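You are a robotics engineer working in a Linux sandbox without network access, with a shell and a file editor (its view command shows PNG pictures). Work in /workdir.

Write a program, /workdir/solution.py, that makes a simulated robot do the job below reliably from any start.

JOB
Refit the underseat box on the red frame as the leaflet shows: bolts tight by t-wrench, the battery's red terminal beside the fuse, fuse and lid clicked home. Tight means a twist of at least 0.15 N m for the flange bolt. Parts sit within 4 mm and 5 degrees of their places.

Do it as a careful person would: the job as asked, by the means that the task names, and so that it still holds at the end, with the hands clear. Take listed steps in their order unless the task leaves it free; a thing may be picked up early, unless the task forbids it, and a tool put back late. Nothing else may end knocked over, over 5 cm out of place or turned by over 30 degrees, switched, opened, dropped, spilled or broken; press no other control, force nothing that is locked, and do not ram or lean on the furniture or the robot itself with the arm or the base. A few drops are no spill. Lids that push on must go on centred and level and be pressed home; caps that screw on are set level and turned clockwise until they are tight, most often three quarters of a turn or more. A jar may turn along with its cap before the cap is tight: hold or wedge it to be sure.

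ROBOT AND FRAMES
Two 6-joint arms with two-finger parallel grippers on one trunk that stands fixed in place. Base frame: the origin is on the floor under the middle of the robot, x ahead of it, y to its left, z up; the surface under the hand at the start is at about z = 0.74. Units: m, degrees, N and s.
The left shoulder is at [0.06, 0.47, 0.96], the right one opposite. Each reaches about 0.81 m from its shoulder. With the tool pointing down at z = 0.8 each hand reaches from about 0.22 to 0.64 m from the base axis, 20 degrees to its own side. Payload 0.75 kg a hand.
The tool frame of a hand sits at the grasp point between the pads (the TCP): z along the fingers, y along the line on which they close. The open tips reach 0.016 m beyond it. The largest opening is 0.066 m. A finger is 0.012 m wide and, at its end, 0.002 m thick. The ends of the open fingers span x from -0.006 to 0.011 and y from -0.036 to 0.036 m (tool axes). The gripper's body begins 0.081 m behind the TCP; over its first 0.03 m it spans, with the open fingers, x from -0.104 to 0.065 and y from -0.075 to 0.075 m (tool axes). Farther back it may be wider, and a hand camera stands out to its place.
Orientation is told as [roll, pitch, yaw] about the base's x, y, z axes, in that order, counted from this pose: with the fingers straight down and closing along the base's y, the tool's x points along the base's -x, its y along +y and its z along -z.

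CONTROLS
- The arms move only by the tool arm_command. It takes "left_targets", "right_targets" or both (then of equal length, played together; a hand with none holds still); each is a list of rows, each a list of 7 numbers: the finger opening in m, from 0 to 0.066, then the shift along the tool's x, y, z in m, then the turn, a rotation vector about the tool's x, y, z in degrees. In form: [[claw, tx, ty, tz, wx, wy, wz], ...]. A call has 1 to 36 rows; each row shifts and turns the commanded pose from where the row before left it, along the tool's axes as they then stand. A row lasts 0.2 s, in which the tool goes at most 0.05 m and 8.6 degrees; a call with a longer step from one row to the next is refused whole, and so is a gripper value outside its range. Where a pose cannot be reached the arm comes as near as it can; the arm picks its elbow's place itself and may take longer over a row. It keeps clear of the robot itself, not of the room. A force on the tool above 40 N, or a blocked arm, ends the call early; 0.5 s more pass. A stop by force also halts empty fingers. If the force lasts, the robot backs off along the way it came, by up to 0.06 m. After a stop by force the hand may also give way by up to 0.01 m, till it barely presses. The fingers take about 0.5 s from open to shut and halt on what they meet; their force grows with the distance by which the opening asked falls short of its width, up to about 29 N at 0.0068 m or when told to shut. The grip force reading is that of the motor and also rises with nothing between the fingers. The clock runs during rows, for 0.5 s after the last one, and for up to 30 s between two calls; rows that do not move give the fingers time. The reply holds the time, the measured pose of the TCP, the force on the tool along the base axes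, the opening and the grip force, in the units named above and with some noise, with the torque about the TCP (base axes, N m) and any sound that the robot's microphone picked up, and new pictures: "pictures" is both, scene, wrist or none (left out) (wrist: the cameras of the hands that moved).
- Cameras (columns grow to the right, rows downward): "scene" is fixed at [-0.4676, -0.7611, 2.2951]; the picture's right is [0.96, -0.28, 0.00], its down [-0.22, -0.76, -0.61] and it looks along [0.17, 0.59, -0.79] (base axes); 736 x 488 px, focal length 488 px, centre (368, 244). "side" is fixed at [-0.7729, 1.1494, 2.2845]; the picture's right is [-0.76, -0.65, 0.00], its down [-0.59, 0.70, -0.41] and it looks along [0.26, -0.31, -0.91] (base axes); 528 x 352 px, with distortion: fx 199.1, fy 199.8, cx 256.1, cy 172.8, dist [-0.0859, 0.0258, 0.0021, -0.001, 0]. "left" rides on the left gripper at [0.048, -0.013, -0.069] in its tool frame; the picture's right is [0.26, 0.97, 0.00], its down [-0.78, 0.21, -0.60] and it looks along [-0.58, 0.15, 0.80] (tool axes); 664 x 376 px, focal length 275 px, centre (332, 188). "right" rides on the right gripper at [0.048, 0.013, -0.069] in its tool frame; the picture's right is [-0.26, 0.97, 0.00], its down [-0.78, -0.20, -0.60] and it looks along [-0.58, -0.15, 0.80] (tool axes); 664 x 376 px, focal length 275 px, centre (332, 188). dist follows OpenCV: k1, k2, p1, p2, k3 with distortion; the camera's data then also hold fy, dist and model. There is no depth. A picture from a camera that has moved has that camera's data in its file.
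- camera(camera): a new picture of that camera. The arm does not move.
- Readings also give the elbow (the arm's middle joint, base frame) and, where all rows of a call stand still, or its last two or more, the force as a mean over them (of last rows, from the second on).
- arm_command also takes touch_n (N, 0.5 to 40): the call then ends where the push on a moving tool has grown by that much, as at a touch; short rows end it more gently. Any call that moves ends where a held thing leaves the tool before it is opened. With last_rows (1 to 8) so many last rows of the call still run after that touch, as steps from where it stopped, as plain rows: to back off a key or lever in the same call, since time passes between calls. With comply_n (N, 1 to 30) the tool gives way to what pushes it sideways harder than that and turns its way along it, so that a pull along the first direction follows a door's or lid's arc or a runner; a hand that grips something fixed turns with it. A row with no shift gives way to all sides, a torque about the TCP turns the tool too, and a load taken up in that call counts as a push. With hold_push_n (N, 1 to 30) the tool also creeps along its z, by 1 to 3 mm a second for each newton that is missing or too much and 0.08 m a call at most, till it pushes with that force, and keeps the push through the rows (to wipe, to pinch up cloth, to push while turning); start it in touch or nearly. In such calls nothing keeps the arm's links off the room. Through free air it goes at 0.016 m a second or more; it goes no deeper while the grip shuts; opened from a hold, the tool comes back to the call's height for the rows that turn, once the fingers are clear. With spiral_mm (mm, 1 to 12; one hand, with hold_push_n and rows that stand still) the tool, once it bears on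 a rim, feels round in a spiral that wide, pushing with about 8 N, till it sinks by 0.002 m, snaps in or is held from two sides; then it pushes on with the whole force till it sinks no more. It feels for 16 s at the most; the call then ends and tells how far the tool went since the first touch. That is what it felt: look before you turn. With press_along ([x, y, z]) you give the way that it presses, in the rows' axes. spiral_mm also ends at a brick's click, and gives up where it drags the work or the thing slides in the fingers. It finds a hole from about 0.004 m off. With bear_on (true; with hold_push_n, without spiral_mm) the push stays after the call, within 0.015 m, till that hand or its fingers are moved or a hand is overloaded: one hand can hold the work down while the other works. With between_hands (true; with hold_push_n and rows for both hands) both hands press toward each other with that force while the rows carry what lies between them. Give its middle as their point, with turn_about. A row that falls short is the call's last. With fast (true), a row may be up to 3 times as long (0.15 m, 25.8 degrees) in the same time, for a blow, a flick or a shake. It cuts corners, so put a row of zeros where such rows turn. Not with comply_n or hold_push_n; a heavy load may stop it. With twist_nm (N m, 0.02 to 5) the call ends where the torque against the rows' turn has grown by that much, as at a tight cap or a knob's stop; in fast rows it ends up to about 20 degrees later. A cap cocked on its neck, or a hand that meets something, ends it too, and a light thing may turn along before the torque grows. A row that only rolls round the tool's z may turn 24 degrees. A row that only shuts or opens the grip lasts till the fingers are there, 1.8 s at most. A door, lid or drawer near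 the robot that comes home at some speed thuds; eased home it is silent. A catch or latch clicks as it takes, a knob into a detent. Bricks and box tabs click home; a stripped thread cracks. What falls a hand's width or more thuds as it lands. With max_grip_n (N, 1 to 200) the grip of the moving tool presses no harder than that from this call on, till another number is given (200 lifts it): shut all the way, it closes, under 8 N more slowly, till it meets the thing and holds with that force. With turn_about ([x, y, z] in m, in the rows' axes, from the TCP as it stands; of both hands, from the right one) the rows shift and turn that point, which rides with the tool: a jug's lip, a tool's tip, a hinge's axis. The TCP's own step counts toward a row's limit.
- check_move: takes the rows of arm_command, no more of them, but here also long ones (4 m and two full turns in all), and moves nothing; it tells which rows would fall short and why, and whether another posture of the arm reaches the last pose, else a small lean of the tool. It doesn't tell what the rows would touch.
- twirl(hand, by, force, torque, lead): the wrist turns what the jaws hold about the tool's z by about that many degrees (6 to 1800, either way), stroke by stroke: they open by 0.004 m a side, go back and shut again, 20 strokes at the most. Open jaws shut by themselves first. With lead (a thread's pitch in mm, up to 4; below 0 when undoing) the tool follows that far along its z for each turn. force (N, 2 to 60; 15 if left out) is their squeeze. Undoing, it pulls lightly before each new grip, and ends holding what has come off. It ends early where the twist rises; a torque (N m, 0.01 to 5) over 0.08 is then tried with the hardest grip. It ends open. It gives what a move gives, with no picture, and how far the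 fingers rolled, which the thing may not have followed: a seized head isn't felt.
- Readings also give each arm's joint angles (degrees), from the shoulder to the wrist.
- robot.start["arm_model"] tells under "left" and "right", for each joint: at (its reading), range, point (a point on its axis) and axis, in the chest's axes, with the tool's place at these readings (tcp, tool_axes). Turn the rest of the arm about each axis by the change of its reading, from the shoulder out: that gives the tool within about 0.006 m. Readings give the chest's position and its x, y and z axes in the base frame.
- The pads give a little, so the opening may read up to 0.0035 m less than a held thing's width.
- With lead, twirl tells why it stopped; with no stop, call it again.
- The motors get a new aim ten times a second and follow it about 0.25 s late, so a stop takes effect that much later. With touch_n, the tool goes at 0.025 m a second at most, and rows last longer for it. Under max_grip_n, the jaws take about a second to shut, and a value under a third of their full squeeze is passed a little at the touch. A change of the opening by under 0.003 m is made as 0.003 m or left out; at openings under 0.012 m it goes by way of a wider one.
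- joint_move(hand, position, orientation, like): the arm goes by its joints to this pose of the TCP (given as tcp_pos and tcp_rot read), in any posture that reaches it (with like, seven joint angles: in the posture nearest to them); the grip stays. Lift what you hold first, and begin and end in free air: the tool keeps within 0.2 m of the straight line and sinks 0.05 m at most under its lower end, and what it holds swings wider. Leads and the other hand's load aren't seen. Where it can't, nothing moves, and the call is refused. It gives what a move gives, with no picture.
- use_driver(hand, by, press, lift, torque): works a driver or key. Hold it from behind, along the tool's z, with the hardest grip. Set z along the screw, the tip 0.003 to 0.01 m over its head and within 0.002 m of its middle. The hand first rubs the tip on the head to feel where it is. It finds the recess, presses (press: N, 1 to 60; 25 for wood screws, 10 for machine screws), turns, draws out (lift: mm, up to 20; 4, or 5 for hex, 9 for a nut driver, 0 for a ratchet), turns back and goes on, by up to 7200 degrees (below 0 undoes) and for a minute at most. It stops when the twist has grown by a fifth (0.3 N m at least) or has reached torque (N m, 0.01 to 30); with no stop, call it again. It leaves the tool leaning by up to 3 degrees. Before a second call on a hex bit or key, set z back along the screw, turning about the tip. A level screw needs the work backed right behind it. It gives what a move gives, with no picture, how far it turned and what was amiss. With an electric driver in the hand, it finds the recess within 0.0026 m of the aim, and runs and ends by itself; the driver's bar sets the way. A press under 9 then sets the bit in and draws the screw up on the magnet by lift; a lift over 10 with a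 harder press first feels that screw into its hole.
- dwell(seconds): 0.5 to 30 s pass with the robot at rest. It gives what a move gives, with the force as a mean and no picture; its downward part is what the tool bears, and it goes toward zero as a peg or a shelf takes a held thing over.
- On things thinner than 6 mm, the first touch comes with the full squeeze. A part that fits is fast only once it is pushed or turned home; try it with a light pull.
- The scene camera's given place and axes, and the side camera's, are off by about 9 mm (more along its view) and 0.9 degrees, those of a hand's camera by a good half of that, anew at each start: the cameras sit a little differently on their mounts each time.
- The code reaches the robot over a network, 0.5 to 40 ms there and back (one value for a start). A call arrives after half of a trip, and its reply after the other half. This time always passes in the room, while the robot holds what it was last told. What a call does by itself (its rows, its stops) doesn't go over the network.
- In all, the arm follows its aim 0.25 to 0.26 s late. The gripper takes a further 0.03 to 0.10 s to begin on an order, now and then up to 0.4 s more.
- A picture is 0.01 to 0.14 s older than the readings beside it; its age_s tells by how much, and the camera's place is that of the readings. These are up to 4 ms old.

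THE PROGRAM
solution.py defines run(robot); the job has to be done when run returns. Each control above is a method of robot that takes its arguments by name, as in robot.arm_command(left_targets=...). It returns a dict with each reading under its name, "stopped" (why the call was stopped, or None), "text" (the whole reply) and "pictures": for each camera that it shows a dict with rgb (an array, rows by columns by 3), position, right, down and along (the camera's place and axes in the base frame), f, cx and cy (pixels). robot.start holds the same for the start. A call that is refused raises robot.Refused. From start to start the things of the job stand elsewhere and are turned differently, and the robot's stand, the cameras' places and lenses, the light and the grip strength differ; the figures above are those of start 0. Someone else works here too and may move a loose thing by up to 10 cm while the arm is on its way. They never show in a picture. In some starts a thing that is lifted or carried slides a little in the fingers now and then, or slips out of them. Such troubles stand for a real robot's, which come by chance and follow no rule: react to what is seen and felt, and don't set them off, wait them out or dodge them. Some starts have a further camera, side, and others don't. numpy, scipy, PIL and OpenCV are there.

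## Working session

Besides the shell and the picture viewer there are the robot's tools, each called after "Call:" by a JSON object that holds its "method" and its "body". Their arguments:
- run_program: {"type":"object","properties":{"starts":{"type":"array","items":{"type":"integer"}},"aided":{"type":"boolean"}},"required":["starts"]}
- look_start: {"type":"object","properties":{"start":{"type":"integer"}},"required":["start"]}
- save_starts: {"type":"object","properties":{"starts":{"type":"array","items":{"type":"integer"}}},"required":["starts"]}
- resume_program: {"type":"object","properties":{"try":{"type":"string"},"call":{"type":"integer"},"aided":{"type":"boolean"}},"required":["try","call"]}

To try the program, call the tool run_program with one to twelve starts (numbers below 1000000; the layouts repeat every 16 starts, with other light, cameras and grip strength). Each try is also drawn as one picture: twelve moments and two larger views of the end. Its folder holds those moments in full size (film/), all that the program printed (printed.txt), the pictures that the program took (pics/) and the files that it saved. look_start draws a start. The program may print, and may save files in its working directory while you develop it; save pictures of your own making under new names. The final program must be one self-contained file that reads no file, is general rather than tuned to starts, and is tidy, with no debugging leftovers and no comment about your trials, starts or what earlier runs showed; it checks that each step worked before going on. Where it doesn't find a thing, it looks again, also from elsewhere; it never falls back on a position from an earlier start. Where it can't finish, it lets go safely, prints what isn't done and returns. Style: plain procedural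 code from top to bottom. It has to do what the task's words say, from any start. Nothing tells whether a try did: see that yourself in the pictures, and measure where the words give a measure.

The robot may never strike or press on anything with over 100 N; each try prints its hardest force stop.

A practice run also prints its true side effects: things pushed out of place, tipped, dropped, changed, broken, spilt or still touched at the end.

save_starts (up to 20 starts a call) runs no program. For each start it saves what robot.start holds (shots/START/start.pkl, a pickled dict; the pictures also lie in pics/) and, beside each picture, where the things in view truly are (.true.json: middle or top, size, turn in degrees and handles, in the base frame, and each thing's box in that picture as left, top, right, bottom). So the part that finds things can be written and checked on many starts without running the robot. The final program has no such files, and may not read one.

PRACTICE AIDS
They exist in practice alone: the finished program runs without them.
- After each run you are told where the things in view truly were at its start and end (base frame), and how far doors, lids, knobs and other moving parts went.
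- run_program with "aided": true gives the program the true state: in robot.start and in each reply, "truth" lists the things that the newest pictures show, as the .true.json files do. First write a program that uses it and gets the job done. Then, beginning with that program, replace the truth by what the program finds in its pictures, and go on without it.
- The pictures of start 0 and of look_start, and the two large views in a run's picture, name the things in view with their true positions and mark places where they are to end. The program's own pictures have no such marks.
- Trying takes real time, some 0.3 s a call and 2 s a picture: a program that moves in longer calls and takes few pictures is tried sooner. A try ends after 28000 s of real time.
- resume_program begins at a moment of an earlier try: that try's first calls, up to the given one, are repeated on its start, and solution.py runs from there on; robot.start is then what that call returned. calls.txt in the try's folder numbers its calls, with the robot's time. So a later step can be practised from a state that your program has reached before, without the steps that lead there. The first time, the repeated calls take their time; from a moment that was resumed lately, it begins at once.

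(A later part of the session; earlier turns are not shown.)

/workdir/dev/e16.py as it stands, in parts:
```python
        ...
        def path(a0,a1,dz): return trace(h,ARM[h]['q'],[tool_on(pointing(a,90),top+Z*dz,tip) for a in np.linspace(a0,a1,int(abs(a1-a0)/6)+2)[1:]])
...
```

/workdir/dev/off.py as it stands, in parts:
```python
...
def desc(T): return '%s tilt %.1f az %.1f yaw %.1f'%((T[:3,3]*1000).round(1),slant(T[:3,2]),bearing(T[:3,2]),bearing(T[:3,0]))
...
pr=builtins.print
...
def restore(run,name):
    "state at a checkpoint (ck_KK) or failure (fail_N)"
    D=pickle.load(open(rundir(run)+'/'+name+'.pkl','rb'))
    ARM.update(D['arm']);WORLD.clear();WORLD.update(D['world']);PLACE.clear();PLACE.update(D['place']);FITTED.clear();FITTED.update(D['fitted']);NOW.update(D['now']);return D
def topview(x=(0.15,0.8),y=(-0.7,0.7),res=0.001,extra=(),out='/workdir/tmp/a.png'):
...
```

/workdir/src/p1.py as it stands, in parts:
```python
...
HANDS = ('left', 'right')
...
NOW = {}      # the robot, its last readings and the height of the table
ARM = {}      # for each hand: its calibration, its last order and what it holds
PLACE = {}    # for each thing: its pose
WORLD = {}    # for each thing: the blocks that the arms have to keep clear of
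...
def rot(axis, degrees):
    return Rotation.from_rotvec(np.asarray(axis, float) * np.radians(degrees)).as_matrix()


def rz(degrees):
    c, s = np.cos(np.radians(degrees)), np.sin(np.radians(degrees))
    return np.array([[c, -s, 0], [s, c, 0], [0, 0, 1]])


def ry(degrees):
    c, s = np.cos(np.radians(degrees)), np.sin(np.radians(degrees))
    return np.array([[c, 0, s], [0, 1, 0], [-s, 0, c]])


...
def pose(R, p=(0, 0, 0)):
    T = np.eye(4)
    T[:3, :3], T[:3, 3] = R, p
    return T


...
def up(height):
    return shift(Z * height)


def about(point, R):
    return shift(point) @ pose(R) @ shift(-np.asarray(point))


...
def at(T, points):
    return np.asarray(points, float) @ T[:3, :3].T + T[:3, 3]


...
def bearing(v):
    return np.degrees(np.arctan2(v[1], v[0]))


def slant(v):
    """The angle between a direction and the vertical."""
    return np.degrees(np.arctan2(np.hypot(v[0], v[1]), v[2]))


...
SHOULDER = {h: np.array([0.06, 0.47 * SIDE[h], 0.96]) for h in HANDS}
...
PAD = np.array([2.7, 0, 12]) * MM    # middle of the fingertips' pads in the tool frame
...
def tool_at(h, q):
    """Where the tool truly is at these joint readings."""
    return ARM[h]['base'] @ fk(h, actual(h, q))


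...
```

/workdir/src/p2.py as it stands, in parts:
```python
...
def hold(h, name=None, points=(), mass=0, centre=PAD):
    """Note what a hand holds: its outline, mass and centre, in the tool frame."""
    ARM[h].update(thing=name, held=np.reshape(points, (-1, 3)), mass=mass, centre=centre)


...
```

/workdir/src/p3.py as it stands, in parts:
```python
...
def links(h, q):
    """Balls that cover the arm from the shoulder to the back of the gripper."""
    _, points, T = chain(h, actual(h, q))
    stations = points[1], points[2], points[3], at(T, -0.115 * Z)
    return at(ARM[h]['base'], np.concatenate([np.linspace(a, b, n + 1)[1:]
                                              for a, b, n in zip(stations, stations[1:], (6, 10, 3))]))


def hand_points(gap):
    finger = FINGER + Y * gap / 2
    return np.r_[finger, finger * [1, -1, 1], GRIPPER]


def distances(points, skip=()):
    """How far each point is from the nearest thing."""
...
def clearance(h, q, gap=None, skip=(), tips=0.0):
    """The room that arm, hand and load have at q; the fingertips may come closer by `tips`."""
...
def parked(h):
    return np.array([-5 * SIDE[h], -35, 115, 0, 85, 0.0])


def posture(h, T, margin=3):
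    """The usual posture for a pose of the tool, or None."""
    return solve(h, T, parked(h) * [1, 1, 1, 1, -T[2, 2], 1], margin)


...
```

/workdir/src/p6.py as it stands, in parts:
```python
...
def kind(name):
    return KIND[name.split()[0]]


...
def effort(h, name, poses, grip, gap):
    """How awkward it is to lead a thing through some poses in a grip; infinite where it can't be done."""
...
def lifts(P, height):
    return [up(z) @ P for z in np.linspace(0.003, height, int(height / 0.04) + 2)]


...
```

```bash
cd /workdir; sed -n '/== step 13/,/== step 14/p' runs/070_start49/debug.txt | grep -v "   see "| cut -c1-200 ; echo; grep -v settle runs/070_start53/debug.txt | grep -B12 -A10 "^Trouble" | cut -c1-200
```

```text
== step 13 the fuse call 1408 t 2948.7 cpu 324 pics 376 16:41:17
   box [544.1 -98.6 752.4] tilt 0.7 az -13.2 yaw -90.0 0.49 | TRUE off [-1.2  1.2  0.6] yaw -90 tilt 0
   pre fuse left [472.9 203.  762.8] tilt 172.3 az 58.2 yaw -159.1 [ 0.9 -0.4 -0.1] 0.39 | TRUE off [ 0.1  1.1 -2.5] yaw 7 tilt 96
   settle True 1 [-0.4 -0.1  0.1] [ 0.3 -0.1 -0.1]
   settle True 0 [-0.6 -0.3 -0.9] [0.2 0.  0.1]
   put down fuse [322.4 240.4 747. ] tilt 87.0 az -80.0 yaw -80.0
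   pre fuse left [326.2 208.8 755.4] tilt 136.9 az 95.2 yaw 97.7 [-0.4 -0.1 -0. ] 0.5 | TRUE off [-1.1  0.7 -0.2] yaw 98 tilt 87
   settle True 1 [-0.1 -0.2 -0.5] [ 0.2 -0.1 -0.2]
   settle True 0 [0.  0.3 0.4] [-0.   0.1  0.1]
   put down fuse [326.8   0.6 740. ] tilt 0.0 az 0.0 yaw 40.0
   pre fuse right [326.   -1.9 780.4] tilt 158.4 az 40.1 yaw -141.6 [ 0.5 -0.5 -0. ] 0.46 | TRUE off [-0.9  1.1  0.3] yaw -140 tilt 0
   settle True 1 [-0.3 -0.   0.6] [ 0.2  0.2 -0.2]
   settle True 2 [-0.6  0.6 -0.6] [ 0.1 -0.1 -0.1]
   hold fuse [ 1.9 -0.8 -0.9] tilt 1.0 az 79.6 yaw -0.4 0.4 0.0209 tilt 1 | TRUE off [ 0.6  0.8 -0.6] yaw -140 tilt 1
   hold fuse [-0.6 -0.1  0.6] tilt 0.1 az 47.9 yaw -2.1 0.39 0.0209 tilt 0 | TRUE off [ 0.7  1.9 -1.4] yaw -90 tilt 2
   settle False 6 [-0.6 -0.  -3.2] [ 0.3 -0.2 -0. ]
   enter 0 0 0 [ 1.3 -1.2 10.1] tilt 0.7 az 116.0 yaw 0.0 | TRUE off [ 0.3  2.2 -2. ] yaw -88 tilt 2
   hold fuse [-0.1 -0.3 -0.3] tilt 1.2 az 49.7 yaw 1.3 0.23 0.0209 tilt 1 | TRUE off [ 0.2  1.7 -2.3] yaw -88 tilt 2
   settle False 6 [0.  0.6 3.7] [ 0.7 -0.6  0. ]
   enter -0.6 0 0 [ 1.4 -0.8  8. ] tilt 0.5 az 114.9 yaw 0.0 | TRUE off [-0.1  2.3 -2.1] yaw -89 tilt 2
   hold fuse [-1.7  0.5  0.4] tilt 0.7 az -111.3 yaw 0.3 0.25 0.0209 tilt 1 | TRUE off [-0.4  0.5 -1.8] yaw -89 tilt 2
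   hold fuse [ 0.8 -0.3 -0.6] tilt 2.1 az 10.0 yaw 0.7 0.24 0.0209 tilt 2 | TRUE off [ 0.1  2.1 -2. ] yaw -89 tilt 2
   settle True 4 [ 0.2 -0.1  0.3] [-0.4  0.2  0. ]
   enter -0.6 -1.0 0 [ 0.9 -0.3  3.7] tilt 0.4 az 127.5 yaw 0.2 | TRUE off [-0.6  1.8 -2.4] yaw -90 tilt 2
   press 4 [494.  -27.1 816.6] tilt 0.4 az -74.4 yaw 90.4 [-8.9, -7.1, 13.5] [-0.14, -0.38, -0.05]
   press 7 [493.3 -26.7 816.4] tilt 0.3 az -66.2 yaw 90.6 [1.0, 0.6, 18.6] [-0.39, -0.21, 0.01]
   press 10 [494.1 -26.8 816.3] tilt 0.2 az -87.8 yaw 90.7 [-13.4, -10.4, 21.8] [-0.18, -0.57, -0.11]
   press 12 [493.5 -26.9 815.7] tilt 0.3 az 5.3 yaw 91.0 [-17.0, -13.1, 23.6] [-0.41, -0.68, -0.08]
 ['traced', 'fit_fuse', 'press_home']
Trouble: the fuse does not click home
   put down fuse [326.8   0.6 740. ] tilt 0.0 az 0.0 yaw 0.0
   box [544.4 -98.7 752.7] tilt 0.7 az -9.5 yaw -89.8 0.47 | TRUE off [-1.   1.2  0.9] yaw -90 tilt 0
   pre fuse right [323.7   1.1 780.1] tilt 158.7 az -1.4 yaw 179.1 [ 0.1 -0.3 -0.1] 0.47 | TRUE off [-1.1  0.6 -0.2] yaw 180 tilt 0
   settle True 2 [-0.1 -0.3  0.8] [-0.2  0.1 -0.4]
   settle True 0 [ 0.1 -0.2 -0.4] [-0.  -0.1  0. ]
   hold fuse [ 2.1 -0.5 -1.3] tilt 0.7 az 146.0 yaw -1.2 0.46 0.0209 tilt 2 | TRUE off [ 1.5 -0.2 -2.2] yaw 180 tilt 0
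   hold fuse [-0.9 -0.1  0.3] tilt 1.4 az 29.1 yaw 1.4 0.36 0.0209 tilt 1 | TRUE off [-0.2  2.5 -3.1] yaw -89 tilt 2
   settle False 6 [0.8 0.6 2.7] [ 0.3 -0.3  0.3]
   enter 0 0 0 [ 1.7 -0.   8.6] tilt 0.8 az 140.6 yaw 0.3 | TRUE off [ 0.2  2.3 -2.3] yaw -90 tilt 1
   hold fuse [ 2.  -0.3  0.2] tilt 3.3 az 172.9 yaw -0.5 0.28 0.0209 tilt 4 | TRUE off [ 0.8  3.3 -2.6] yaw -90 tilt 2
   settle False 6 [ 0.5 -0.6 -1.3] [-0.4 -0.1  0.2]
   enter -0.6 0 0 [ 0.1 -1.5 12.3] tilt 0.7 az 129.2 yaw -0.3 | TRUE off [-0.3  3.7 -2.7] yaw -90 tilt 4
   hold fuse [-3.6  0.  -0. ] tilt 7.0 az 0.2 yaw -0.1 0.25 0.0209 tilt 7 | TRUE off [ 0.   2.1 -3. ] yaw -90 tilt 5
   settle False 6 [ 0.4 -0.3 -0.5] [-0.   0.1 -0.3]
   enter -0.6 -1.0 0 [ 0.9 -0.8  6.5] tilt 0.4 az 179.4 yaw 0.0 | TRUE off [ 0.   2.5 -2.5] yaw -89 tilt 3
   hold fuse [-0.8  0.3  0.4] tilt 1.1 az -158.1 yaw 0.6 0.18 0.0209 tilt 2 | TRUE off [-0.1  1.4 -2.1] yaw -89 tilt 3
   press 4 [494.  -27.6 819.1] tilt 1.8 az -62.0 yaw 91.1 [-5.7, -5.2, 16.0] [-0.37, -0.19, -0.01]
   press 7 [494.  -27.6 819.1] tilt 1.7 az -64.5 yaw 91.3 [-8.3, -6.4, 19.4] [-0.23, -0.49, -0.07]
   press 10 [493.9 -27.6 819. ] tilt 1.7 az -67.1 yaw 91.5 [-11.1, -9.7, 22.3] [-0.13, -0.47, -0.09]
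   press 12 [494.  -27.5 818.9] tilt 1.7 az -67.1 yaw 91.4 [-8.2, -6.3, 28.1] [-0.52, -0.09, 0.14]
 ['traced', 'fit_fuse', 'press_home']
Trouble: the fuse does not click home
   put down fuse [326.8   0.6 740. ] tilt 0.0 az 0.0 yaw 0.0
   box [544.2 -98.7 752. ] tilt 0.7 az -9.7 yaw -89.9 0.48 | TRUE off [-1.1  1.2  0.2] yaw -90 tilt 0
   pre fuse right [325.8   0.4 780.3] tilt 160.1 az 178.0 yaw 0.4 [ 0.3 -0.5 -0.1] 0.41 | TRUE off [-1.3  0.2 -0. ] yaw -180 tilt 0
   settle True 1 [-0.6  0.1 -0.3] [ 0.  -0.4  0. ]
   settle False 2 [-1.1 -1.1 -1.3] [-0.2 -0.4  0.2]
   hold fuse [-1.3 -0.2  0.2] tilt 2.6 az 8.7 yaw -0.2 0.46 0.0209 tilt 3 | TRUE off [-2.   0.4  0.4] yaw 180 tilt 1
   hold fuse [-0.2  0.3 -0.7] tilt 0.7 az -141.1 yaw 0.0 0.35 0.0209 tilt 1 | TRUE off [-0.   1.6 -2.6] yaw 90 tilt 2
   settle False 6 [1.7 2.6 6.9] [ 0.5 -0.4  0.4]
   enter 0 0 0 [-2.   0.9 10.3] tilt 0.7 az -36.8 yaw -0.0 | TRUE off [ 0.   1.7 -1.4] yaw 90 tilt 1
   hold fuse [ 1.7 -0.5  0.2] tilt 3.8 az 167.0 yaw -1.0 0.22 0.0209 tilt 4 | TRUE off [-0.9  0.8 -1.4] yaw 90 tilt 2
   settle False 6 [ 0.5 -0.3 -0.8] [ 0.3 -0.4  0. ]
   enter -0.6 0 0 [-0.3  0.3  7.6] tilt 0.3 az -55.1 yaw -0.0 | TRUE off [-0.6  1.1 -2.1] yaw 91 tilt 3
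   hold fuse [-0.9  0.5 -0.7] tilt 1.7 az -36.7 yaw 1.1 0.17 0.0209 tilt 2 | TRUE off [-0.4  1.6 -2.8] yaw 91 tilt 3
   press 4 [493.8 -26.7 815.9] tilt 1.9 az -95.7 yaw -89.7 [7.7, 4.4, 18.5] [-0.74, 0.53, 0.1]
   press 7 [493.8 -26.6 815.9] tilt 1.9 az -95.7 yaw -89.7 [5.3, 4.0, 21.7] [-0.67, 0.47, 0.08]
   press 10 [493.8 -26.6 815.9] tilt 1.9 az -95.7 yaw -89.7 [2.2, 1.2, 25.3] [-0.73, 0.53, 0.12]
   press 12 [493.6 -26.6 815.8] tilt 1.8 az -93.2 yaw -89.7 [-12.8, -10.0, 25.6] [-0.25, 0.15, -0.05]
 ['traced', 'fit_fuse', 'press_home']
Trouble: the fuse does not click home
   put down fuse [326.8   0.6 740. ] tilt 0.0 az 0.0 yaw 0.0
   box [543.7 -99.  752.2] tilt 0.7 az -12.4 yaw -90.0 0.49 | TRUE off [-1.6  0.9  0.4] yaw -90 tilt 0
   pre fuse right [326.4   2.  780.4] tilt 160.2 az -2.3 yaw 177.9 [ 0.6 -0.5 -0.1] 0.47 | TRUE off [-0.6  0.4  0.1] yaw 179 tilt 0
   settle True 3 [ 0.5 -0.  -0.2] [ 0.2 -0.4 -0.2]
   settle True 1 [-0.4 -0.6  0.5] [-0.1  0.1  0.2]
   hold fuse [ 2.3 -0.1 -0.6] tilt 2.1 az -178.4 yaw -0.7 0.46 0.0209 tilt 2 | TRUE off [ 1.2 -0.1 -1.9] yaw 179 tilt 0
   hold fuse [-0.5 -0.3  0.5] tilt 1.9 az 24.1 yaw 0.6 0.35 0.0209 tilt 1 | TRUE off [ 0.4  2.3 -1.8] yaw -90 tilt 2
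   settle False 6 [0.1 0.1 0.9] [-0.7  0.3  0.5]
   enter 0 0 0 [ 1.8 -0.7  2.7] tilt 0.5 az 151.3 yaw 0.0 | TRUE off [-0.5  2.3 -1.7] yaw -90 tilt 1
   press 4 [493.7 -26.  815. ] tilt 0.5 az -25.8 yaw 90.0 [-7.2, -6.1, 15.7] [0.0, -0.22, -0.02]
   [1666 arm_command] heard: snap
   press 7 [493.7 -26.2 813.6] tilt 0.4 az -27.0 yaw 90.3 [-11.1, -9.7, 18.2] [0.12, -0.46, -0.03]
   [1667 arm_command] heard: pop
   [1668 arm_command] heard: snap
== step 14 the lid call 1670 t 3485.3 cpu 413 pics 431 16:46:10

   speck bolt 1 [516. 176. 749.] [511.  173.4 772.2] tilt 100.1 az -165.6 yaw 22.8 0.07 | none
   speck bolt 1 [375. 142. 749.] [365.  144.2 746.9] tilt 105.7 az -91.1 yaw 24.7 0.26 | none
   speck bolt 1 [ 510. -424.  749.] [ 517.7 -424.8  750.3] tilt 99.3 az 179.1 yaw 10.7 0.19 | none
   speck bolt 1 [488. 462. 749.] [481.2 467.  753.8] tilt 67.1 az -93.8 yaw -59.3 0.13 | none
   speck bolt 1 [500. 201. 749.] [509.1 209.4 745.6] tilt 64.7 az 128.7 yaw 161.3 0.22 | none
== step 1 the box on the frame call 133 t 352.1 cpu 120 pics 60 16:19:03
   ring [0.3 1.2 0.7] 0.29
   ring [ 0.1  0.3 -0.6] 0.33
   see box [ 513.6 -380.9  738.3] tilt 0.3 az -25.0 yaw -93.6 0.54 | TRUE off [-0.2 -0.1  0.5] yaw -94 tilt 0
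   pre box right [ 408.1 -423.   833.2] tilt 149.7 az 73.6 yaw 83.2 [-1.   0.1 -0.1] 0.64 | TRUE off [-1.3 -0.1  0.4] yaw -94 tilt 0
   [161 arm_command] stopped in row 7 (right hand): the held thing left the tool; the commanded pose is now the measured one
 ['traced', 'fit_box', 'lower_box', 'fetch', 'take', 'line', 'follow', 'send']
Trouble: the right arm was stopped in row 7 (right hand): the held thing left the tool; the commanded pose is now the measured one
   found box [ 515.  -384.3  739.3] tilt 0.1 az -17.3 yaw -92.8 0.51
   see box [ 515.1 -383.9  738.9] tilt 0.1 az -26.1 yaw -92.7 0.55 | TRUE off [0.2 0.1 1.1] yaw -93 tilt 0
   pre box right [ 410.4 -422.9  836.2] tilt 149.7 az 74.2 yaw -95.8 [ 0.7 -0.3  0.1] 0.47 | TRUE off [ 1.3 -0.3  1.1] yaw -93 tilt 0
   hold box [ 13.5  -5.8 -11.6] tilt 9.5 az 158.5 yaw 0.9 0.38 0.0033 tilt 9 | TRUE off [ 0.5 -0.3  3.3] yaw -92 tilt 10
   hold box [ 20.8  -8.2 -16.5] tilt 14.7 az 162.2 yaw 1.7 0.45 0.0037 tilt 10 | TRUE off [-0.1  0.3  2.4] yaw -89 tilt 10
   box at 0.135 [  1.1  -0.6 133.2] tilt 0.3 az 99.9 yaw 0.1 strain 11.49865650858014
   hold box [14.   0.1 -4.8] tilt 2.8 az 125.9 yaw -6.2 0.32 0.0048 tilt 3 | TRUE off [0.1 2.  5.5] yaw -97 tilt 3
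   box at 0.122 [  0.2   0.5 125.6] tilt 0.2 az -90.7 yaw 0.0 strain 11.636633181728866
   hold box [ 1.8 -1.5 -2.6] tilt 1.4 az 109.1 yaw -0.5 0.38 0.0048 tilt 1 | TRUE off [-0.4  0.6  3.4] yaw -91 tilt 1
   box at 0.075 [-0.3 -1.  75.1] tilt 0.2 az 79.1 yaw -0.0 strain 11.766147017321133
--
   wrench [643.8 182.3 880.4] tilt 1.3 az -116.1 yaw -173.1 0.46 | TRUE off [-1.   0.6 -1.6] yaw -173 tilt 1
   enter 0.4 -1.9 0 [-0.7  6.4  8.5] tilt 2.1 az -79.4 yaw 0.2 | TRUE off [-1.8  0.5  0.8] yaw -173 tilt 2
   wrench [645.4 179.6 880. ] tilt 0.4 az -92.4 yaw -173.1 0.45 | TRUE off [-1.6 -0.  -1. ] yaw -173 tilt 0
   enter 1.8 -0.9 0 [-3.2  3.1  8.4] tilt 1.7 az -71.3 yaw 0.3 | TRUE off [-0.9  0.3  0.7] yaw -173 tilt 1
   wrench [644.8 179.4 881. ] tilt 0.6 az 35.5 yaw -173.2 0.45 | TRUE off [-2.5 -0.1 -1. ] yaw -174 tilt 1
   enter 1.8 0.9 0 [-5.9  2.1  8. ] tilt 1.4 az -54.1 yaw 0.2 | TRUE off [-1.6 -0.1  0.4] yaw -173 tilt 1
   wrench [645.3 184.1 880. ] tilt 2.0 az -32.4 yaw -173.1 0.46 | TRUE off [-1.2 -0.4 -1. ] yaw -173 tilt 1
   enter 0.4 1.9 0 [-3.2  0.8  8.2] tilt 1.7 az -62.8 yaw -0.1 | TRUE off [-0.4  0.4  0.5] yaw -174 tilt 2
   wrench [643.8 182.3 880.2] tilt 1.3 az 29.6 yaw -173.4 0.45 | TRUE off [-1.6  0.2 -0.8] yaw -174 tilt 1
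   enter -1.2 1.6 0 [-1.2 -1.1  8.6] tilt 1.8 az -68.4 yaw 0.2 | TRUE off [-1.5  0.3  0.9] yaw -173 tilt 2
   wrench [645.6 184.8 877. ] tilt 0.5 az 170.8 yaw -173.0 0.46 | TRUE off [-2.1 -0.1 -3. ] yaw -173 tilt 1
 ['traced', 'tighten', 'engage', 'enter']
Trouble: the wrench does not go in
   sweep -89.24062029707059 36.75937970292941
   wrench [647.4 182.2 943.4] tilt 0.5 az -122.9 yaw 171.7 0.42 | TRUE off [ 0.  -0.4 -1.6] yaw 172 tilt 1
   feel 1 [-1.5 -0.3  6.8] tilt 0.9 az -31.3 yaw 0.3 | TRUE off [ 1.5 -1.6 -0.9] yaw 158 tilt 1
   watch [ 0.3 -0.2 -0.2] 0.16 [np.float64(0.212)]
   wrench [642.1 183.5 898.1] tilt 0.4 az 8.7 yaw -173.1 0.45 | TRUE off [-0.3  0.6 -0.9] yaw -173 tilt 0
   enter 0 0 0 [-0.6  0.3  0.2] tilt 0.3 az -24.0 yaw 0.1 | TRUE off [-0.1 -0.3 -0.5] yaw -172 tilt 0
   wrench [644.2 182.3 870. ] tilt 0.0 az 129.3 yaw -172.4 0.52 | TRUE off [-0.8  0.4 -1. ] yaw -173 tilt 0
   wrench [644.5 181.9 871.8] tilt 0.5 az 42.3 yaw -100.0 0.44 | TRUE off [-0.1 -0.6  0.8] yaw 80 tilt 0
   stroke 0 108 114 0.0063
   wrench [644.8 181.5 870.7] tilt 0.3 az 4.7 yaw -32.1 0.43 | TRUE off [ 0.3 -0.5  0.7] yaw -32 tilt 0
```

```bash
cd /workdir; export OMP_NUM_THREADS=1; grep -c "heard: pop" runs/0[5-7]*/debug.txt | grep -v ":0"; grep -B3 -A3 "heard: pop" runs/0[6-7]*/debug.txt | cut -c1-170 | head -60; cat > tmp/o4.py <<'E'
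import sys;sys.path.insert(0,'/workdir/tmp')
from j5 import *
restore('070_start57','fail_499');NOW['chance']=0
for h in HANDS: ARM[h]['q']=parked(h);hold(h)
name='bolt 3';P=PLACE[name];pr(desc(P),list(WORLD))
P = pose(rz(bearing(P[:3, 2])) @ ry(slant(P[:3, 2])), P[:3, 3])
out=[]
h='right'
for k,g in enumerate(kind(name)['grips']):
  for yaw,lean in product(range(-60,61,15),(0,-12,12,-24,24,-35,35)):
    T=P@g['tool'];S=about(at(T, PAD), rz(yaw) @ rot(np.cross(Z, T[:3, 1]), lean)) @ P
    T=up(0.003)@S@g['tool'];q=posture(h,T)
    if q is None or T[2,2]>-0.4: continue
    out.append((round(1000*clearance(h,q,g['gap'],(name,'other arm','load'),0.002),1),round(1000*clearance(h,q,g['gap'],(name,'other arm','load','room'),0.002),1),round(1000*clearance(h,q,g['gap'],(name,'other arm','load','frame','box'),0.002),1),k,yaw,lean,round(effort(h,name,lifts(S,0.035),g,g['gap']),1),desc(T)))
for o in sorted(out)[::-1][:25]: pr(*o)
topview(x=(0.1,0.6),y=(-0.7,0.2))
E
python tmp/o4.py
```

```text
runs/070_start49/debug.txt:1
runs/070_start49/debug.txt-   press 4 [493.7 -26.  815. ] tilt 0.5 az -25.8 yaw 90.0 [-7.2, -6.1, 15.7] [0.0, -0.22, -0.02]
runs/070_start49/debug.txt-   [1666 arm_command] heard: snap
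runs/070_start49/debug.txt-   press 7 [493.7 -26.2 813.6] tilt 0.4 az -27.0 yaw 90.3 [-11.1, -9.7, 18.2] [0.12, -0.46, -0.03]
runs/070_start49/debug.txt:   [1667 arm_command] heard: pop
runs/070_start49/debug.txt-   [1668 arm_command] heard: snap
runs/070_start49/debug.txt-== step 14 the lid call 1670 t 3485.3 cpu 413 pics 431 16:46:10
runs/070_start49/debug.txt-   box [543.8 -98.4 752.5] tilt 0.6 az 5.8 yaw -90.0 0.49 | TRUE off [-1.6  1.6  0.7] yaw -90 tilt 0
[ 199.4 -316.7  746.4] tilt 66.7 az 35.0 yaw 68.6 ['room', 'frame', 'battery', 'lid', 'rack', 'wrench', 'stand', 'fuse', 'bolt 4', 'box', 'bolt 1', 'bolt 2', 'bolt 3']
1.4 1.4 1.4 0 -60 24 inf [ 206.1 -321.5  760.3] tilt 130.5 az 132.7 yaw -3.1
0.8 0.8 1.4 47 60 -12 inf [ 200.8 -319.4  761.1] tilt 156.7 az 154.7 yaw 9.4
-0.1 -0.1 3.0 2 -30 12 inf [ 203.5 -317.3  762.7] tilt 157.9 az 153.5 yaw 9.0
-0.7 -0.7 -0.7 2 -30 24 inf [ 203.7 -319.7  761.9] tilt 149.9 az 134.8 yaw 12.8
-0.9 -0.9 0.6 9 -30 12 inf [ 203.1 -317.3  762.8] tilt 159.5 az 150.3 yaw 8.6
-0.9 -0.9 -0.1 7 -30 35 inf [ 206.6 -321.2  760.3] tilt 134.2 az 142.1 yaw 24.5
-0.9 -0.9 -0.1 1 -30 35 inf [ 206.6 -321.2  760.3] tilt 134.2 az 142.1 yaw 24.5
-1.3 -1.3 -1.3 47 60 0 inf [ 201.  -321.6  760.4] tilt 149.7 az 137.6 yaw 13.2
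-1.6 -1.6 2.2 26 60 -24 inf [ 207.  -314.6  762. ] tilt 152.8 az 154.9 yaw -90.5
-1.6 -1.6 2.2 12 60 -24 inf [ 207.  -314.6  762. ] tilt 152.8 az 154.9 yaw -90.5
-2.9 -2.9 -0.4 0 -45 35 inf [ 207.4 -321.9  759.3] tilt 125.6 az 139.9 yaw 19.6
-3.0 -3.0 -1.0 28 45 -35 inf [ 208.3 -318.9  760.6] tilt 137.3 az 129.3 yaw -115.8
-3.0 -3.0 -1.0 14 45 -35 inf [ 208.3 -318.9  760.6] tilt 137.3 az 129.3 yaw -115.8
-3.1 -3.1 1.0 4 30 35 inf [ 207.8 -319.   760.8] tilt 144.4 az 166.6 yaw 68.9
-3.3 -3.0 -3.3 26 45 -24 inf [ 206.9 -315.9  762. ] tilt 152.8 az 139.9 yaw -105.5
-3.6 -3.6 0.5 9 0 35 inf [ 206.8 -320.1  760.8] tilt 141.7 az 152.6 yaw 44.8
-3.8 -3.8 -0.1 6 -30 -35 inf [ 211.  -319.1  758. ] tilt 134.2 az 142.1 yaw -155.5
-4.0 -4.0 -4.0 9 -30 24 inf [ 203.3 -319.8  762. ] tilt 151.0 az 131.4 yaw 12.0
-4.1 -4.1 1.1 9 -15 24 inf [ 204.5 -319.3  762. ] tilt 151.0 az 146.4 yaw 27.0
-4.3 -2.2 -4.3 2 -45 12 inf [ 202.8 -317.6  762.7] tilt 157.9 az 138.5 yaw -6.0
-4.3 -4.3 -1.2 39 45 35 inf [ 199.4 -326.8  755.7] tilt 142.9 az 147.6 yaw 72.3
-4.4 -4.4 0.4 2 0 35 inf [ 207.1 -319.9  760.8] tilt 140.9 az 155.6 yaw 46.0
-4.6 -3.7 -4.6 3 -15 24 inf [ 203.5 -319.6  762. ] tilt 153.4 az 137.0 yaw 24.8
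-4.7 -4.7 -0.1 7 -15 35 inf [ 208.1 -319.8  760.3] tilt 134.2 az 157.1 yaw 39.5
-4.7 -4.7 -0.1 1 -15 35 inf [ 208.1 -319.8  760.3] tilt 134.2 az 157.1 yaw 39.5
```

```bash
cd /workdir; cat src/p7c.py
```

```text
BOLTS = ['bolt %d' % n for n in (1, 2, 3, 4)]
BENCH = np.array([0.52, 0]), np.array([0.28, 0.66])    # the middle and the half size of what the hands can reach
SURE = 0.27                                            # a large thing that fits with this score is there
COLOURS = np.array([[1, 1, 1], [2, 0, -2], [-1, 2, -1]]).T * [1 / 3, 0.7, 0.7]


def put(name, P):
    """Note where a thing is."""
    PLACE[name] = P
    WORLD[name] = kind(name)['blocks'](P)


def middle(name, P=None):
    return at(PLACE[name] if P is None else P, np.array(kind(name)['centre']) * MM)


def floors(place):
    """The heights of what a small thing at about a place may lie on."""
    heights = place[2] + np.arange(-24, 16, 0.5) * MM
    columns = [np.r_[xy, 0] + heights[:, None] * Z for xy in ring(6, 4) * MM + place[:2]]
    solid = [heights[distances(column, BOLTS + ['fuse', 'astray']) < 0] for column in columns]
    return {inside[-1] for inside in solid if len(inside)}


def levels(name):
    """The heights above the table on which a thing may lie, once it has been carried about."""
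    if name == 'box':
        return np.array([0, BOX_RISE, 45, 80, PLATE_TOP]) * MM
    in_box = [4.4, COLLAR_TOP] + ([] if 'lies' in kind(name) else [34, 99.5])
    return np.array([0] + [BOX_RISE + z for z in in_box if 'box' in FITTED]) * MM


def redness(views, points):
    colours = [cv2.remap(view['rgb'], np.float32(project(view['camera'], points))[None], None, cv2.INTER_LINEAR)
               for view in views]
    return np.mean(np.log(np.array(colours) + 25.0) @ [1, -0.5, -0.5])


def distinctness(view, model, T):
    """How much the colours within a shape's outline differ from all around it, and suit the thing: the fuse
    is yellow, and a bolt is not brown."""
    pixels = np.clip(project(view['camera'], at(T, model['points'])), 0, [WIDTH - 1, HEIGHT - 1])
    corner = np.maximum(pixels.min(0) - 10, 0).astype(int)
    part = tuple(slice(a, int(b) + 10) for a, b in zip(corner, pixels.max(0)))[::-1]
    free, image = view['free'][part], log_image(dict(rgb=view['rgb'][part]))
    mask = np.zeros_like(free)
    for faces in model['solids']:
        own = (model['points'] @ faces[:, :3].T - faces[:, 3]).max(1) < 0.1 * MM
        cv2.fillConvexPoly(mask, cv2.convexHull(np.int32((pixels[own] - corner) * 8 + 0.5)), 1, shift=3)
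    away = cv2.distanceTransform(1 - mask, cv2.DIST_L2, 3)
    inside, around = image[cv2.erode(mask, np.ones((3, 3))) * free > 0], image[(away > 2.5) & (away < 8)]
    if min(len(inside), len(around)) < 10:
        return 0
    gaps = np.percentile(cdist(inside[::len(inside) // 300 + 1] @ COLOURS, around @ COLOURS), 3, axis=1)
    alien = 1.2 - 2 * np.percentile(yellowness(inside), 75) if model is FUSE else np.percentile(inside @ [1, 0, -1], 75)
    return 0.5 * np.mean(gaps / (gaps + 0.08)) - 0.3 * max(0, alien)


def likeness(name, views, T):
    """The pose near T of the fuse or a bolt, and how well its edges and colours bear it out."""
    model = kind(name)['model']
    T, score = refine(views, model, T, [1, 1, 0.7, 3, 3, 6], (1.3, 1, 1, 0, 0, 0))
    return T, score + sum(distinctness(view, model, T) for view in views) / max(len(views), 1)


def ruled_out(name, P):
    """A small thing cannot be inside another, nor where the fingers keep missing it; and a collar of the box
    only looks like a bolt on its head."""
    centre = middle(name, P)
    collar = cdist(at(inv(PLACE['box']), [centre])[:, :2], HOLES * MM).min() < 0.005 and P[2, 2] < -0.9
    misses = sum(np.linalg.norm(centre - other) < 0.008 for other in NOW['missed'])
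    return collar or misses > 2 or distances(centre[None], ('table', 'astray', name))[0] < 0.002


def fit_small(name, views, place):
    """The pose and likeness of a bolt or fuse that lies, in whatever way, close to a place."""
    K, views = kind(name), showing(views, place)[:3]
    grid = np.pad(lattice((-11, 11), (-11, 11), (0, 0), 1.4) / MM, ((0, 0), (0, 3)))
    fits = []
    for R in K['lies']:
        found = []
        for floor, yaw in product(floors(place), range(0, 360 if abs(R[2, 2]) < 0.9 else 180, 18)):
            T = resting(K['model'], rz(yaw) @ R, np.r_[place[:2], floor])
            scores = edge_scores(views, K['model'], T, grid, 1.3)[0]
            found.append((scores.max(), shift(grid[scores.argmax(), :3] * MM) @ T))
        fits += [likeness(name, views, T) for _, T in sorted(found, key=lambda fit: -fit[0])[:3]]
    return max((fit for fit in fits if not ruled_out(name, fit[0])), key=lambda fit: fit[1], default=(shift(place), 0))


def fit_large(name, views, P):
    """The pose of a thing that stands at about P, or there the other way round, and its score."""
    views = showing(views, middle(name, P))[:6]
    spread = [2.5, 2.5, 1, 0.3, 0.3, 1.5] if P[2, 3] < NOW['table'] + 0.01 * P[2, 2] else [4, 4, 7, 4, 4, 2.5]
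    P, score = max((refine(views, kind(name)['model'], P @ pose(rz(turn)), spread) for turn in (0, 180)),
                   key=lambda fit: fit[1])
    if name == 'battery' and views:
        pad = lattice((-16, 6), (34, 54), (86.7, 86.7), 4)
        if redness(views, at(P, pad)) > redness(views, at(P, pad * [1, -1, 1])):
            P, score = refine(views, BATTERY, P @ pose(rz(180)), spread)
    return P, score


def find_large(name, views, centre, reach, heights, R=np.eye(3)):
    """Find a thing in the views, within `reach` of a place and at one of some heights above the table."""
    fits = [fit_large(name, views, P) for floor in heights
            for P in candidates(views, kind(name)['model'], R, centre, reach, floor)]
    P, score = max(fits, key=lambda fit: fit[1], default=(None, 0))
    print('   found', name, P is not None and desc(P), round(score, 2))  # DBG
    if score > SURE:
        put(name, P)
    return score > SURE


def find_small(names, views, centre, reach, heights):
    """Look closer at each place where the views hint at the fuse or a bolt, until these are all found."""
    hints = [(mark, place) for floor in heights
             for mark, place in specks(names[0], views, centre, reach, NOW['table'] + floor + 0.009)
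             if any(abs(place[2] - z - 0.005) < 0.011 for z in floors(place))
             and distances(place + np.outer([0.008, 0.02], Z), ('table', 'rack', 'astray')).min() > 0.003]
    likely, certain = kind(names[0])['scores']
    close, tried, fits = [], [], []
    for _, place in sorted(hints, key=lambda hint: -hint[0]):
        if sum(score > certain for _, score in fits) == len(names) or len(tried) > 12 + 25 * np.max(reach):
            break
        if any(np.linalg.norm(place - other) < 0.007 for other in tried):
            continue
        tried.append(place)
        if len(showing(close, place, 0.26)) < 2:
            close = close[-20:] + look(np.r_[place[:2], max(floors(place)) + 0.008], 0.19, 2, ('astray',), (0, 35))
        P, score = fit_small(names[0], close, place)
        print('   speck', names[0], (place * 1000).round(), desc(P), round(score, 2), NOW['is'](names[0], P))  # DBG
        same = [fit for fit in fits if np.linalg.norm(middle(names[0], fit[0]) - middle(names[0], P)) < 0.011]
        if score > max([likely] + [fit[1] for fit in same]):
            fits = [fit for fit in fits if not any(fit is other for other in same)] + [(P, score)]
    for name, (P, _) in zip(names, sorted(fits, key=lambda fit: -fit[1])):
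        put(name, P)
    return len(fits) >= len(names)


def map_room(marks):
    """From the marks of the survey: the free part of the bench, the leaning leaflet and the room's side."""
    R = rz(wrap(bearing(PLACE['frame'][:3, 0]), 90))
    bench = marks[np.abs(marks[:, 2] - NOW['table']) < 0.002] @ R
    low, high = np.percentile(bench, (0.3, 99.7), axis=0) / MM
    NOW['spots'] = lattice((low[0] + 25, high[0] - 25), (low[1] + 25, high[1] - 25), [NOW['table'] / MM] * 2, 15) @ R.T
    side = min(-620, low[1] - 70, at(PLACE['box'], outline('box'))[:, 1].min() / MM - 70)
    WORLD['room'] = [TRUNK, block(np.eye(4), (-600, 600), (-1200, side), (0, 2000))]
    heights = marks[:, 2] - NOW['table']
    raised = marks[(heights > 0.025) & (heights < 0.13) & (distances(marks, ('table',)) > 0.02)] - Z * NOW['table']
    best = (0,)
    for yaw in np.arange(-40, 40, 0.5):
        T = pose(rz(yaw) @ ry(-LEAFLET_SLOPE), Z * NOW['table'])
        local = raised @ T[:3, :3]
        for depth in local[::len(local) // 100 + 1, 2]:
            flat = local[np.abs(local[:, 2] - depth) < 0.003]
            best = max(best, (len(flat), T, flat), key=lambda b: b[0])
    if best[0] > 7:
        (_, right, front), (_, left, _) = np.percentile(best[2], (2, 98), axis=0) / MM
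        foot = -front / np.tan(np.radians(LEAFLET_SLOPE))
        WORLD['room'].append(block(best[1], (foot, foot + 335), (min(right, left - 450), max(left, right + 450)),
                                   (front - 200, front + 6)))


def explore():
    """Calibrate the arms and find everything."""
    WORLD.clear()
    PLACE.clear()
    WORLD['room'] = UNSEEN
    views = survey()
    marks = calibrate(views)
    for name in ('frame', 'box', 'battery', 'lid', 'rack', 'wrench'):
        if not find_large(name, views, *BENCH, [STAND_FLOOR * MM * (name == 'wrench')]):
            raise Failed('the %s was not found' % name)
    stand = pose(rz(bearing(PLACE['rack'][:3, 0])), np.r_[PLACE['wrench'][:2, 3], NOW['table']])
    put('stand', stand)
    map_room(marks)
    if not all([find_small(names, views, *BENCH, [0]) for names in (['fuse'], BOLTS)]) and NOW['chance'] < 2:
        raise Failed('the fuse or a bolt was not found')


def seek(name):
    """Find a thing that isn't where it was: around that place, else anywhere on the bench or in the box."""
    def find(views, centre, reach):
        if 'lies' in kind(name):
            return find_small([name], views, centre, reach, levels(name))
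        return find_large(name, views, centre, reach, levels(name), kind(name)['rests'][0])

    found, before = False, WORLD.pop(name, [])
    if name in PLACE:
        last = middle(name)
        size = np.linalg.norm(outline(name) - np.array(kind(name)['centre']) * MM, axis=1).max() / MM
        below = last - np.outer(np.arange(0, 0.6, 0.005), Z)
        centre = below[np.argmax(distances(below) < 0.01)]
        top = (centre[2] - NOW['table']) / MM + min(2 * size, 120)
        WORLD['astray'] = [block(shift(np.r_[centre[:2], NOW['table']]), *[(-size - 100, size + 100)] * 2, (0, top))]
        WORLD['astray'] += before
        found = find(look(centre, 0.3, 6, list(WORLD), (0, 30)), centre, 0.14)
    if not found and 'box' in FITTED:
        views = [view for x in (-110, 0, 100) for view in
                 look(at(PLACE['box'], np.array([x, 0, 5]) * MM), 0.28, 3, ('astray',), (0, 20))]
        found = find(views, middle('box'), 0.2)
    found = found or find(survey(), *BENCH)
    WORLD.pop('astray', None)
    if not found:
        if before:
            WORLD[name] = before
        raise Failed('the %s was not found' % name)


def in_place(name, views):
    """Tell if the views show a thing about where it is believed to be, and note where exactly."""
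    if 'lies' in kind(name):
        P, score = fit_small(name, views, middle(name))
    else:
        P, score = refine(showing(views, middle(name)), kind(name)['model'], PLACE[name], [3, 3, 0.5, 0.2, 0.2, 2.5])
    if views: print('   see', name, desc(P), round(score, 2), NOW['is'](name, P))  # DBG
    there = score > kind(name).get('scores', [SURE])[0]
    if there:
        put(name, P)
    return there


def locate(name):
    """Look where a thing is now, and also its large neighbours: someone may have moved them."""
    for attempt in range(3):
        if name in WORLD:
            views = look(middle(name), 0.16 if 'lies' in kind(name) else 0.22, 2, (name,))
            if in_place(name, views):
                break
        seek(name)
    else:
        raise Failed('the %s was not found' % name)
    for other in ('battery', 'lid'):
        if other != name and other not in FITTED and np.linalg.norm((middle(other) - middle(name))[:2]) < 0.27:
            if not (other in WORLD and (in_place(other, showing(views, middle(other), 0.3))
                                        or in_place(other, look(middle(other), 0.25, 2, (other,))))):
                seek(other)
```

```bash
cd /workdir; export OMP_NUM_THREADS=1; grep -n "TRUNK\|UNSEEN" src/*.py | head; cat > tmp/o4.py <<'E'
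import sys;sys.path.insert(0,'/workdir/tmp')
from j5 import *
restore('070_start57','fail_499');NOW['chance']=0
for h in HANDS: ARM[h]['q']=parked(h);hold(h)
name='bolt 3';P=PLACE[name];pr(desc(P),list(WORLD))
P = pose(rz(bearing(P[:3, 2])) @ ry(slant(P[:3, 2])), P[:3, 3])
out=[]
h='right'
def parts(q,gap):
    T, balls = tool_at(h, q), links(h, q)
    local=hand_points(gap);pts=at(T,local)
    own=pts-SHOULDER[h];own[:,2]=np.maximum(own[:,2],0)
    d={'berth':np.linalg.norm(own,axis=1).min()-0.11,'wrist':np.linalg.norm((balls[15]-SHOULDER[h])[:2])-0.11,'table':pts[:,2].min()-NOW['table']+0.002}
    for k in ('room','frame','box'): d[k]=min(distances(pts,[n for n in WORLD if n!=k]+['table']).min(),distances(balls,[n for n in WORLD if n!=k]+['table']).min()-0.037)
    return {k:round(1000*float(v)) for k,v in d.items()}
for k,g in enumerate(kind(name)['grips']):
  for yaw,lean in product(range(-60,61,15),(0,-12,12,-24,24)):
    T=P@g['tool'];S=about(at(T, PAD), rz(yaw) @ rot(np.cross(Z, T[:3, 1]), lean)) @ P
    T=up(0.003)@S@g['tool'];q=posture(h,T)
    if q is None or T[2,2]>-0.4: continue
    d=parts(q,g['gap'])
    out.append((min(v for kk,v in d.items() if kk!='berth'),k,yaw,lean,str(d),desc(T),str(q.round())))
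for o in sorted(out)[::-1][:25]: pr(*o)
E
python tmp/o4.py
```

```text
src/p5.py:54:TRUNK = block(np.eye(4), (-250, 187), (-650, 650), (0, 855))
src/p5.py:55:UNSEEN = [TRUNK, block(np.eye(4), (150, 900), (-900, 900), (0, 935)), block(np.eye(4), (720, 900), (-900, 900), (0, 1100)),
src/p7.py:8:    WORLD['unseen'] = UNSEEN
src/p7c.py:149:    WORLD['room'] = [TRUNK, block(np.eye(4), (-600, 600), (-1200, side), (0, 2000))]
src/p7c.py:170:    WORLD['room'] = UNSEEN
[ 199.4 -316.7  746.4] tilt 66.7 az 35.0 yaw 68.6 ['room', 'frame', 'battery', 'lid', 'rack', 'wrench', 'stand', 'fuse', 'bolt 4', 'box', 'bolt 1', 'bolt 2', 'bolt 3']
2 9 -30 24 {'berth': -4, 'wrist': 111, 'table': 2, 'room': 2, 'frame': 9, 'box': 23} [ 203.3 -319.8  762. ] tilt 151.0 az 131.4 yaw 12.0 [ 21.  17. 148.  48.  37. 150.]
2 2 -30 24 {'berth': -1, 'wrist': 118, 'table': 2, 'room': 4, 'frame': 7, 'box': 23} [ 203.7 -319.7  761.9] tilt 149.9 az 134.8 yaw 12.8 [ 20.  18. 146.  46.  39. 152.]
1 47 60 -12 {'berth': 14, 'wrist': 132, 'table': 3, 'room': 1, 'frame': 1, 'box': 10} [ 200.8 -319.4  761.1] tilt 156.7 az 154.7 yaw 9.4 [  29.   17.  144. -149.  -38.   -3.]
1 0 -60 24 {'berth': 22, 'wrist': 142, 'table': 1, 'room': 4, 'frame': 5, 'box': 18} [ 206.1 -321.5  760.3] tilt 130.5 az 132.7 yaw -3.1 [  9.  31. 140.  49.  56. 161.]
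0 47 60 0 {'berth': -1, 'wrist': 120, 'table': 0, 'room': 3, 'frame': 8, 'box': 25} [ 201.  -321.6  760.4] tilt 149.7 az 137.6 yaw 13.2 [ 21.  19. 146.  44.  40. 153.]
0 2 -30 12 {'berth': 16, 'wrist': 132, 'table': 5, 'room': 3, 'frame': 0, 'box': 8} [ 203.5 -317.3  762.7] tilt 157.9 az 153.5 yaw 9.0 [  29.   16.  144. -150.  -37.   -2.]
-1 9 -30 12 {'berth': 13, 'wrist': 126, 'table': 5, 'room': 1, 'frame': -1, 'box': 12} [ 203.1 -317.3  762.8] tilt 159.5 az 150.3 yaw 8.6 [  30.   15.  145. -149.  -35.   -2.]
-2 26 60 -24 {'berth': 47, 'wrist': 148, 'table': 4, 'room': 2, 'frame': -2, 'box': 4} [ 207.  -314.6  762. ] tilt 152.8 az 154.9 yaw -90.5 [ 27.  20. 140.  31.  43. -90.]
-2 12 60 -24 {'berth': 47, 'wrist': 148, 'table': 3, 'room': 1, 'frame': -2, 'box': 4} [ 207.  -314.6  762. ] tilt 152.8 az 154.9 yaw -90.5 [ 27.  20. 140.  31.  43. -90.]
-3 26 45 -24 {'berth': 42, 'wrist': 127, 'table': 4, 'room': -3, 'frame': -3, 'box': 2} [ 206.9 -315.9  762. ] tilt 152.8 az 139.9 yaw -105.5 [ 24.  18. 145.  41.  39. -88.]
-4 9 -15 24 {'berth': 8, 'wrist': 135, 'table': 2, 'room': 1, 'frame': -4, 'box': 16} [ 204.5 -319.3  762. ] tilt 151.0 az 146.4 yaw 27.0 [ 23.  19. 143.  37.  42. 149.]
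-4 3 -30 24 {'berth': -14, 'wrist': 94, 'table': 3, 'room': -4, 'frame': 12, 'box': 23} [ 202.2 -319.9  762. ] tilt 153.4 az 122.0 yaw 9.8 [ 22.  15. 152.  56.  32. 144.]
-4 2 -45 12 {'berth': 21, 'wrist': 114, 'table': 5, 'room': -4, 'frame': -2, 'box': 20} [ 202.8 -317.6  762.7] tilt 157.9 az 138.5 yaw -6.0 [  27.   15.  147. -141.  -33.    2.]
-5 9 0 24 {'berth': 25, 'wrist': 156, 'table': 2, 'room': 0, 'frame': -5, 'box': 2} [ 205.6 -318.5  762. ] tilt 151.0 az 161.4 yaw 42.0 [ 27.  21. 139.  28.  46. 147.]
-5 3 -15 24 {'berth': -3, 'wrist': 117, 'table': 3, 'room': -5, 'frame': -4, 'box': 19} [ 203.5 -319.6  762. ] tilt 153.4 az 137.0 yaw 24.8 [ 23.  17. 147.  43.  37. 144.]
-5 3 -30 12 {'berth': 6, 'wrist': 109, 'table': 5, 'room': -5, 'frame': 1, 'box': 18} [ 202.  -317.4  762.8] tilt 163.3 az 139.9 yaw 7.5 [  32.   13.  149. -146.  -29.   -3.]
-5 2 -15 24 {'berth': 12, 'wrist': 142, 'table': 2, 'room': 3, 'frame': -5, 'box': 14} [ 204.9 -319.1  761.9] tilt 149.9 az 149.8 yaw 27.8 [ 24.  20. 141.  35.  44. 151.]
-6 47 45 -12 {'berth': 18, 'wrist': 114, 'table': 3, 'room': -6, 'frame': -1, 'box': 23} [ 200.1 -319.8  761.1] tilt 156.7 az 139.7 yaw -5.6 [  26.   16.  148. -140.  -34.    0.]
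-6 47 45 -24 {'berth': 37, 'wrist': 138, 'table': 5, 'room': -4, 'frame': -6, 'box': 10} [ 200.5 -317.5  761.4] tilt 160.0 az 166.6 yaw -9.6 [  33.   17.  143.   23.   38. -155.]
-6 39 60 24 {'berth': 29, 'wrist': 136, 'table': 1, 'room': -6, 'frame': 0, 'box': 14} [ 199.1 -325.4  756.7] tilt 152.8 az 154.9 yaw 89.5 [ 25.  20. 143.  32.  41.  87.]
-6 38 60 -24 {'berth': 37, 'wrist': 138, 'table': 1, 'room': -6, 'frame': 2, 'box': 8} [ 199.1 -320.1  757.9] tilt 152.8 az 154.9 yaw -90.5 [ 27.  20. 142.  33.  41. -92.]
-6 27 45 24 {'berth': 23, 'wrist': 124, 'table': 4, 'room': -6, 'frame': -6, 'box': 20} [ 205.5 -321.   760.9] tilt 152.8 az 139.9 yaw 74.5 [ 23.  18. 145.  41.  38.  91.]
-6 12 45 -24 {'berth': 42, 'wrist': 127, 'table': 3, 'room': -6, 'frame': -3, 'box': 2} [ 206.9 -315.9  762. ] tilt 152.8 az 139.9 yaw -105.5 [ 24.  18. 145.  41.  39. -88.]
-6 9 -15 12 {'berth': 14, 'wrist': 141, 'table': 5, 'room': -4, 'frame': -6, 'box': 6} [ 203.7 -317.   762.8] tilt 159.5 az 165.3 yaw 23.6 [ 32.  17. 142.  24.  39. 173.]
-6 7 -30 24 {'berth': 25, 'wrist': 163, 'table': 2, 'room': 8, 'frame': -6, 'box': 16} [ 206.4 -319.2  761.4] tilt 141.0 az 151.6 yaw 19.1 [ 20.  26. 137.  36.  53. 160.]
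```

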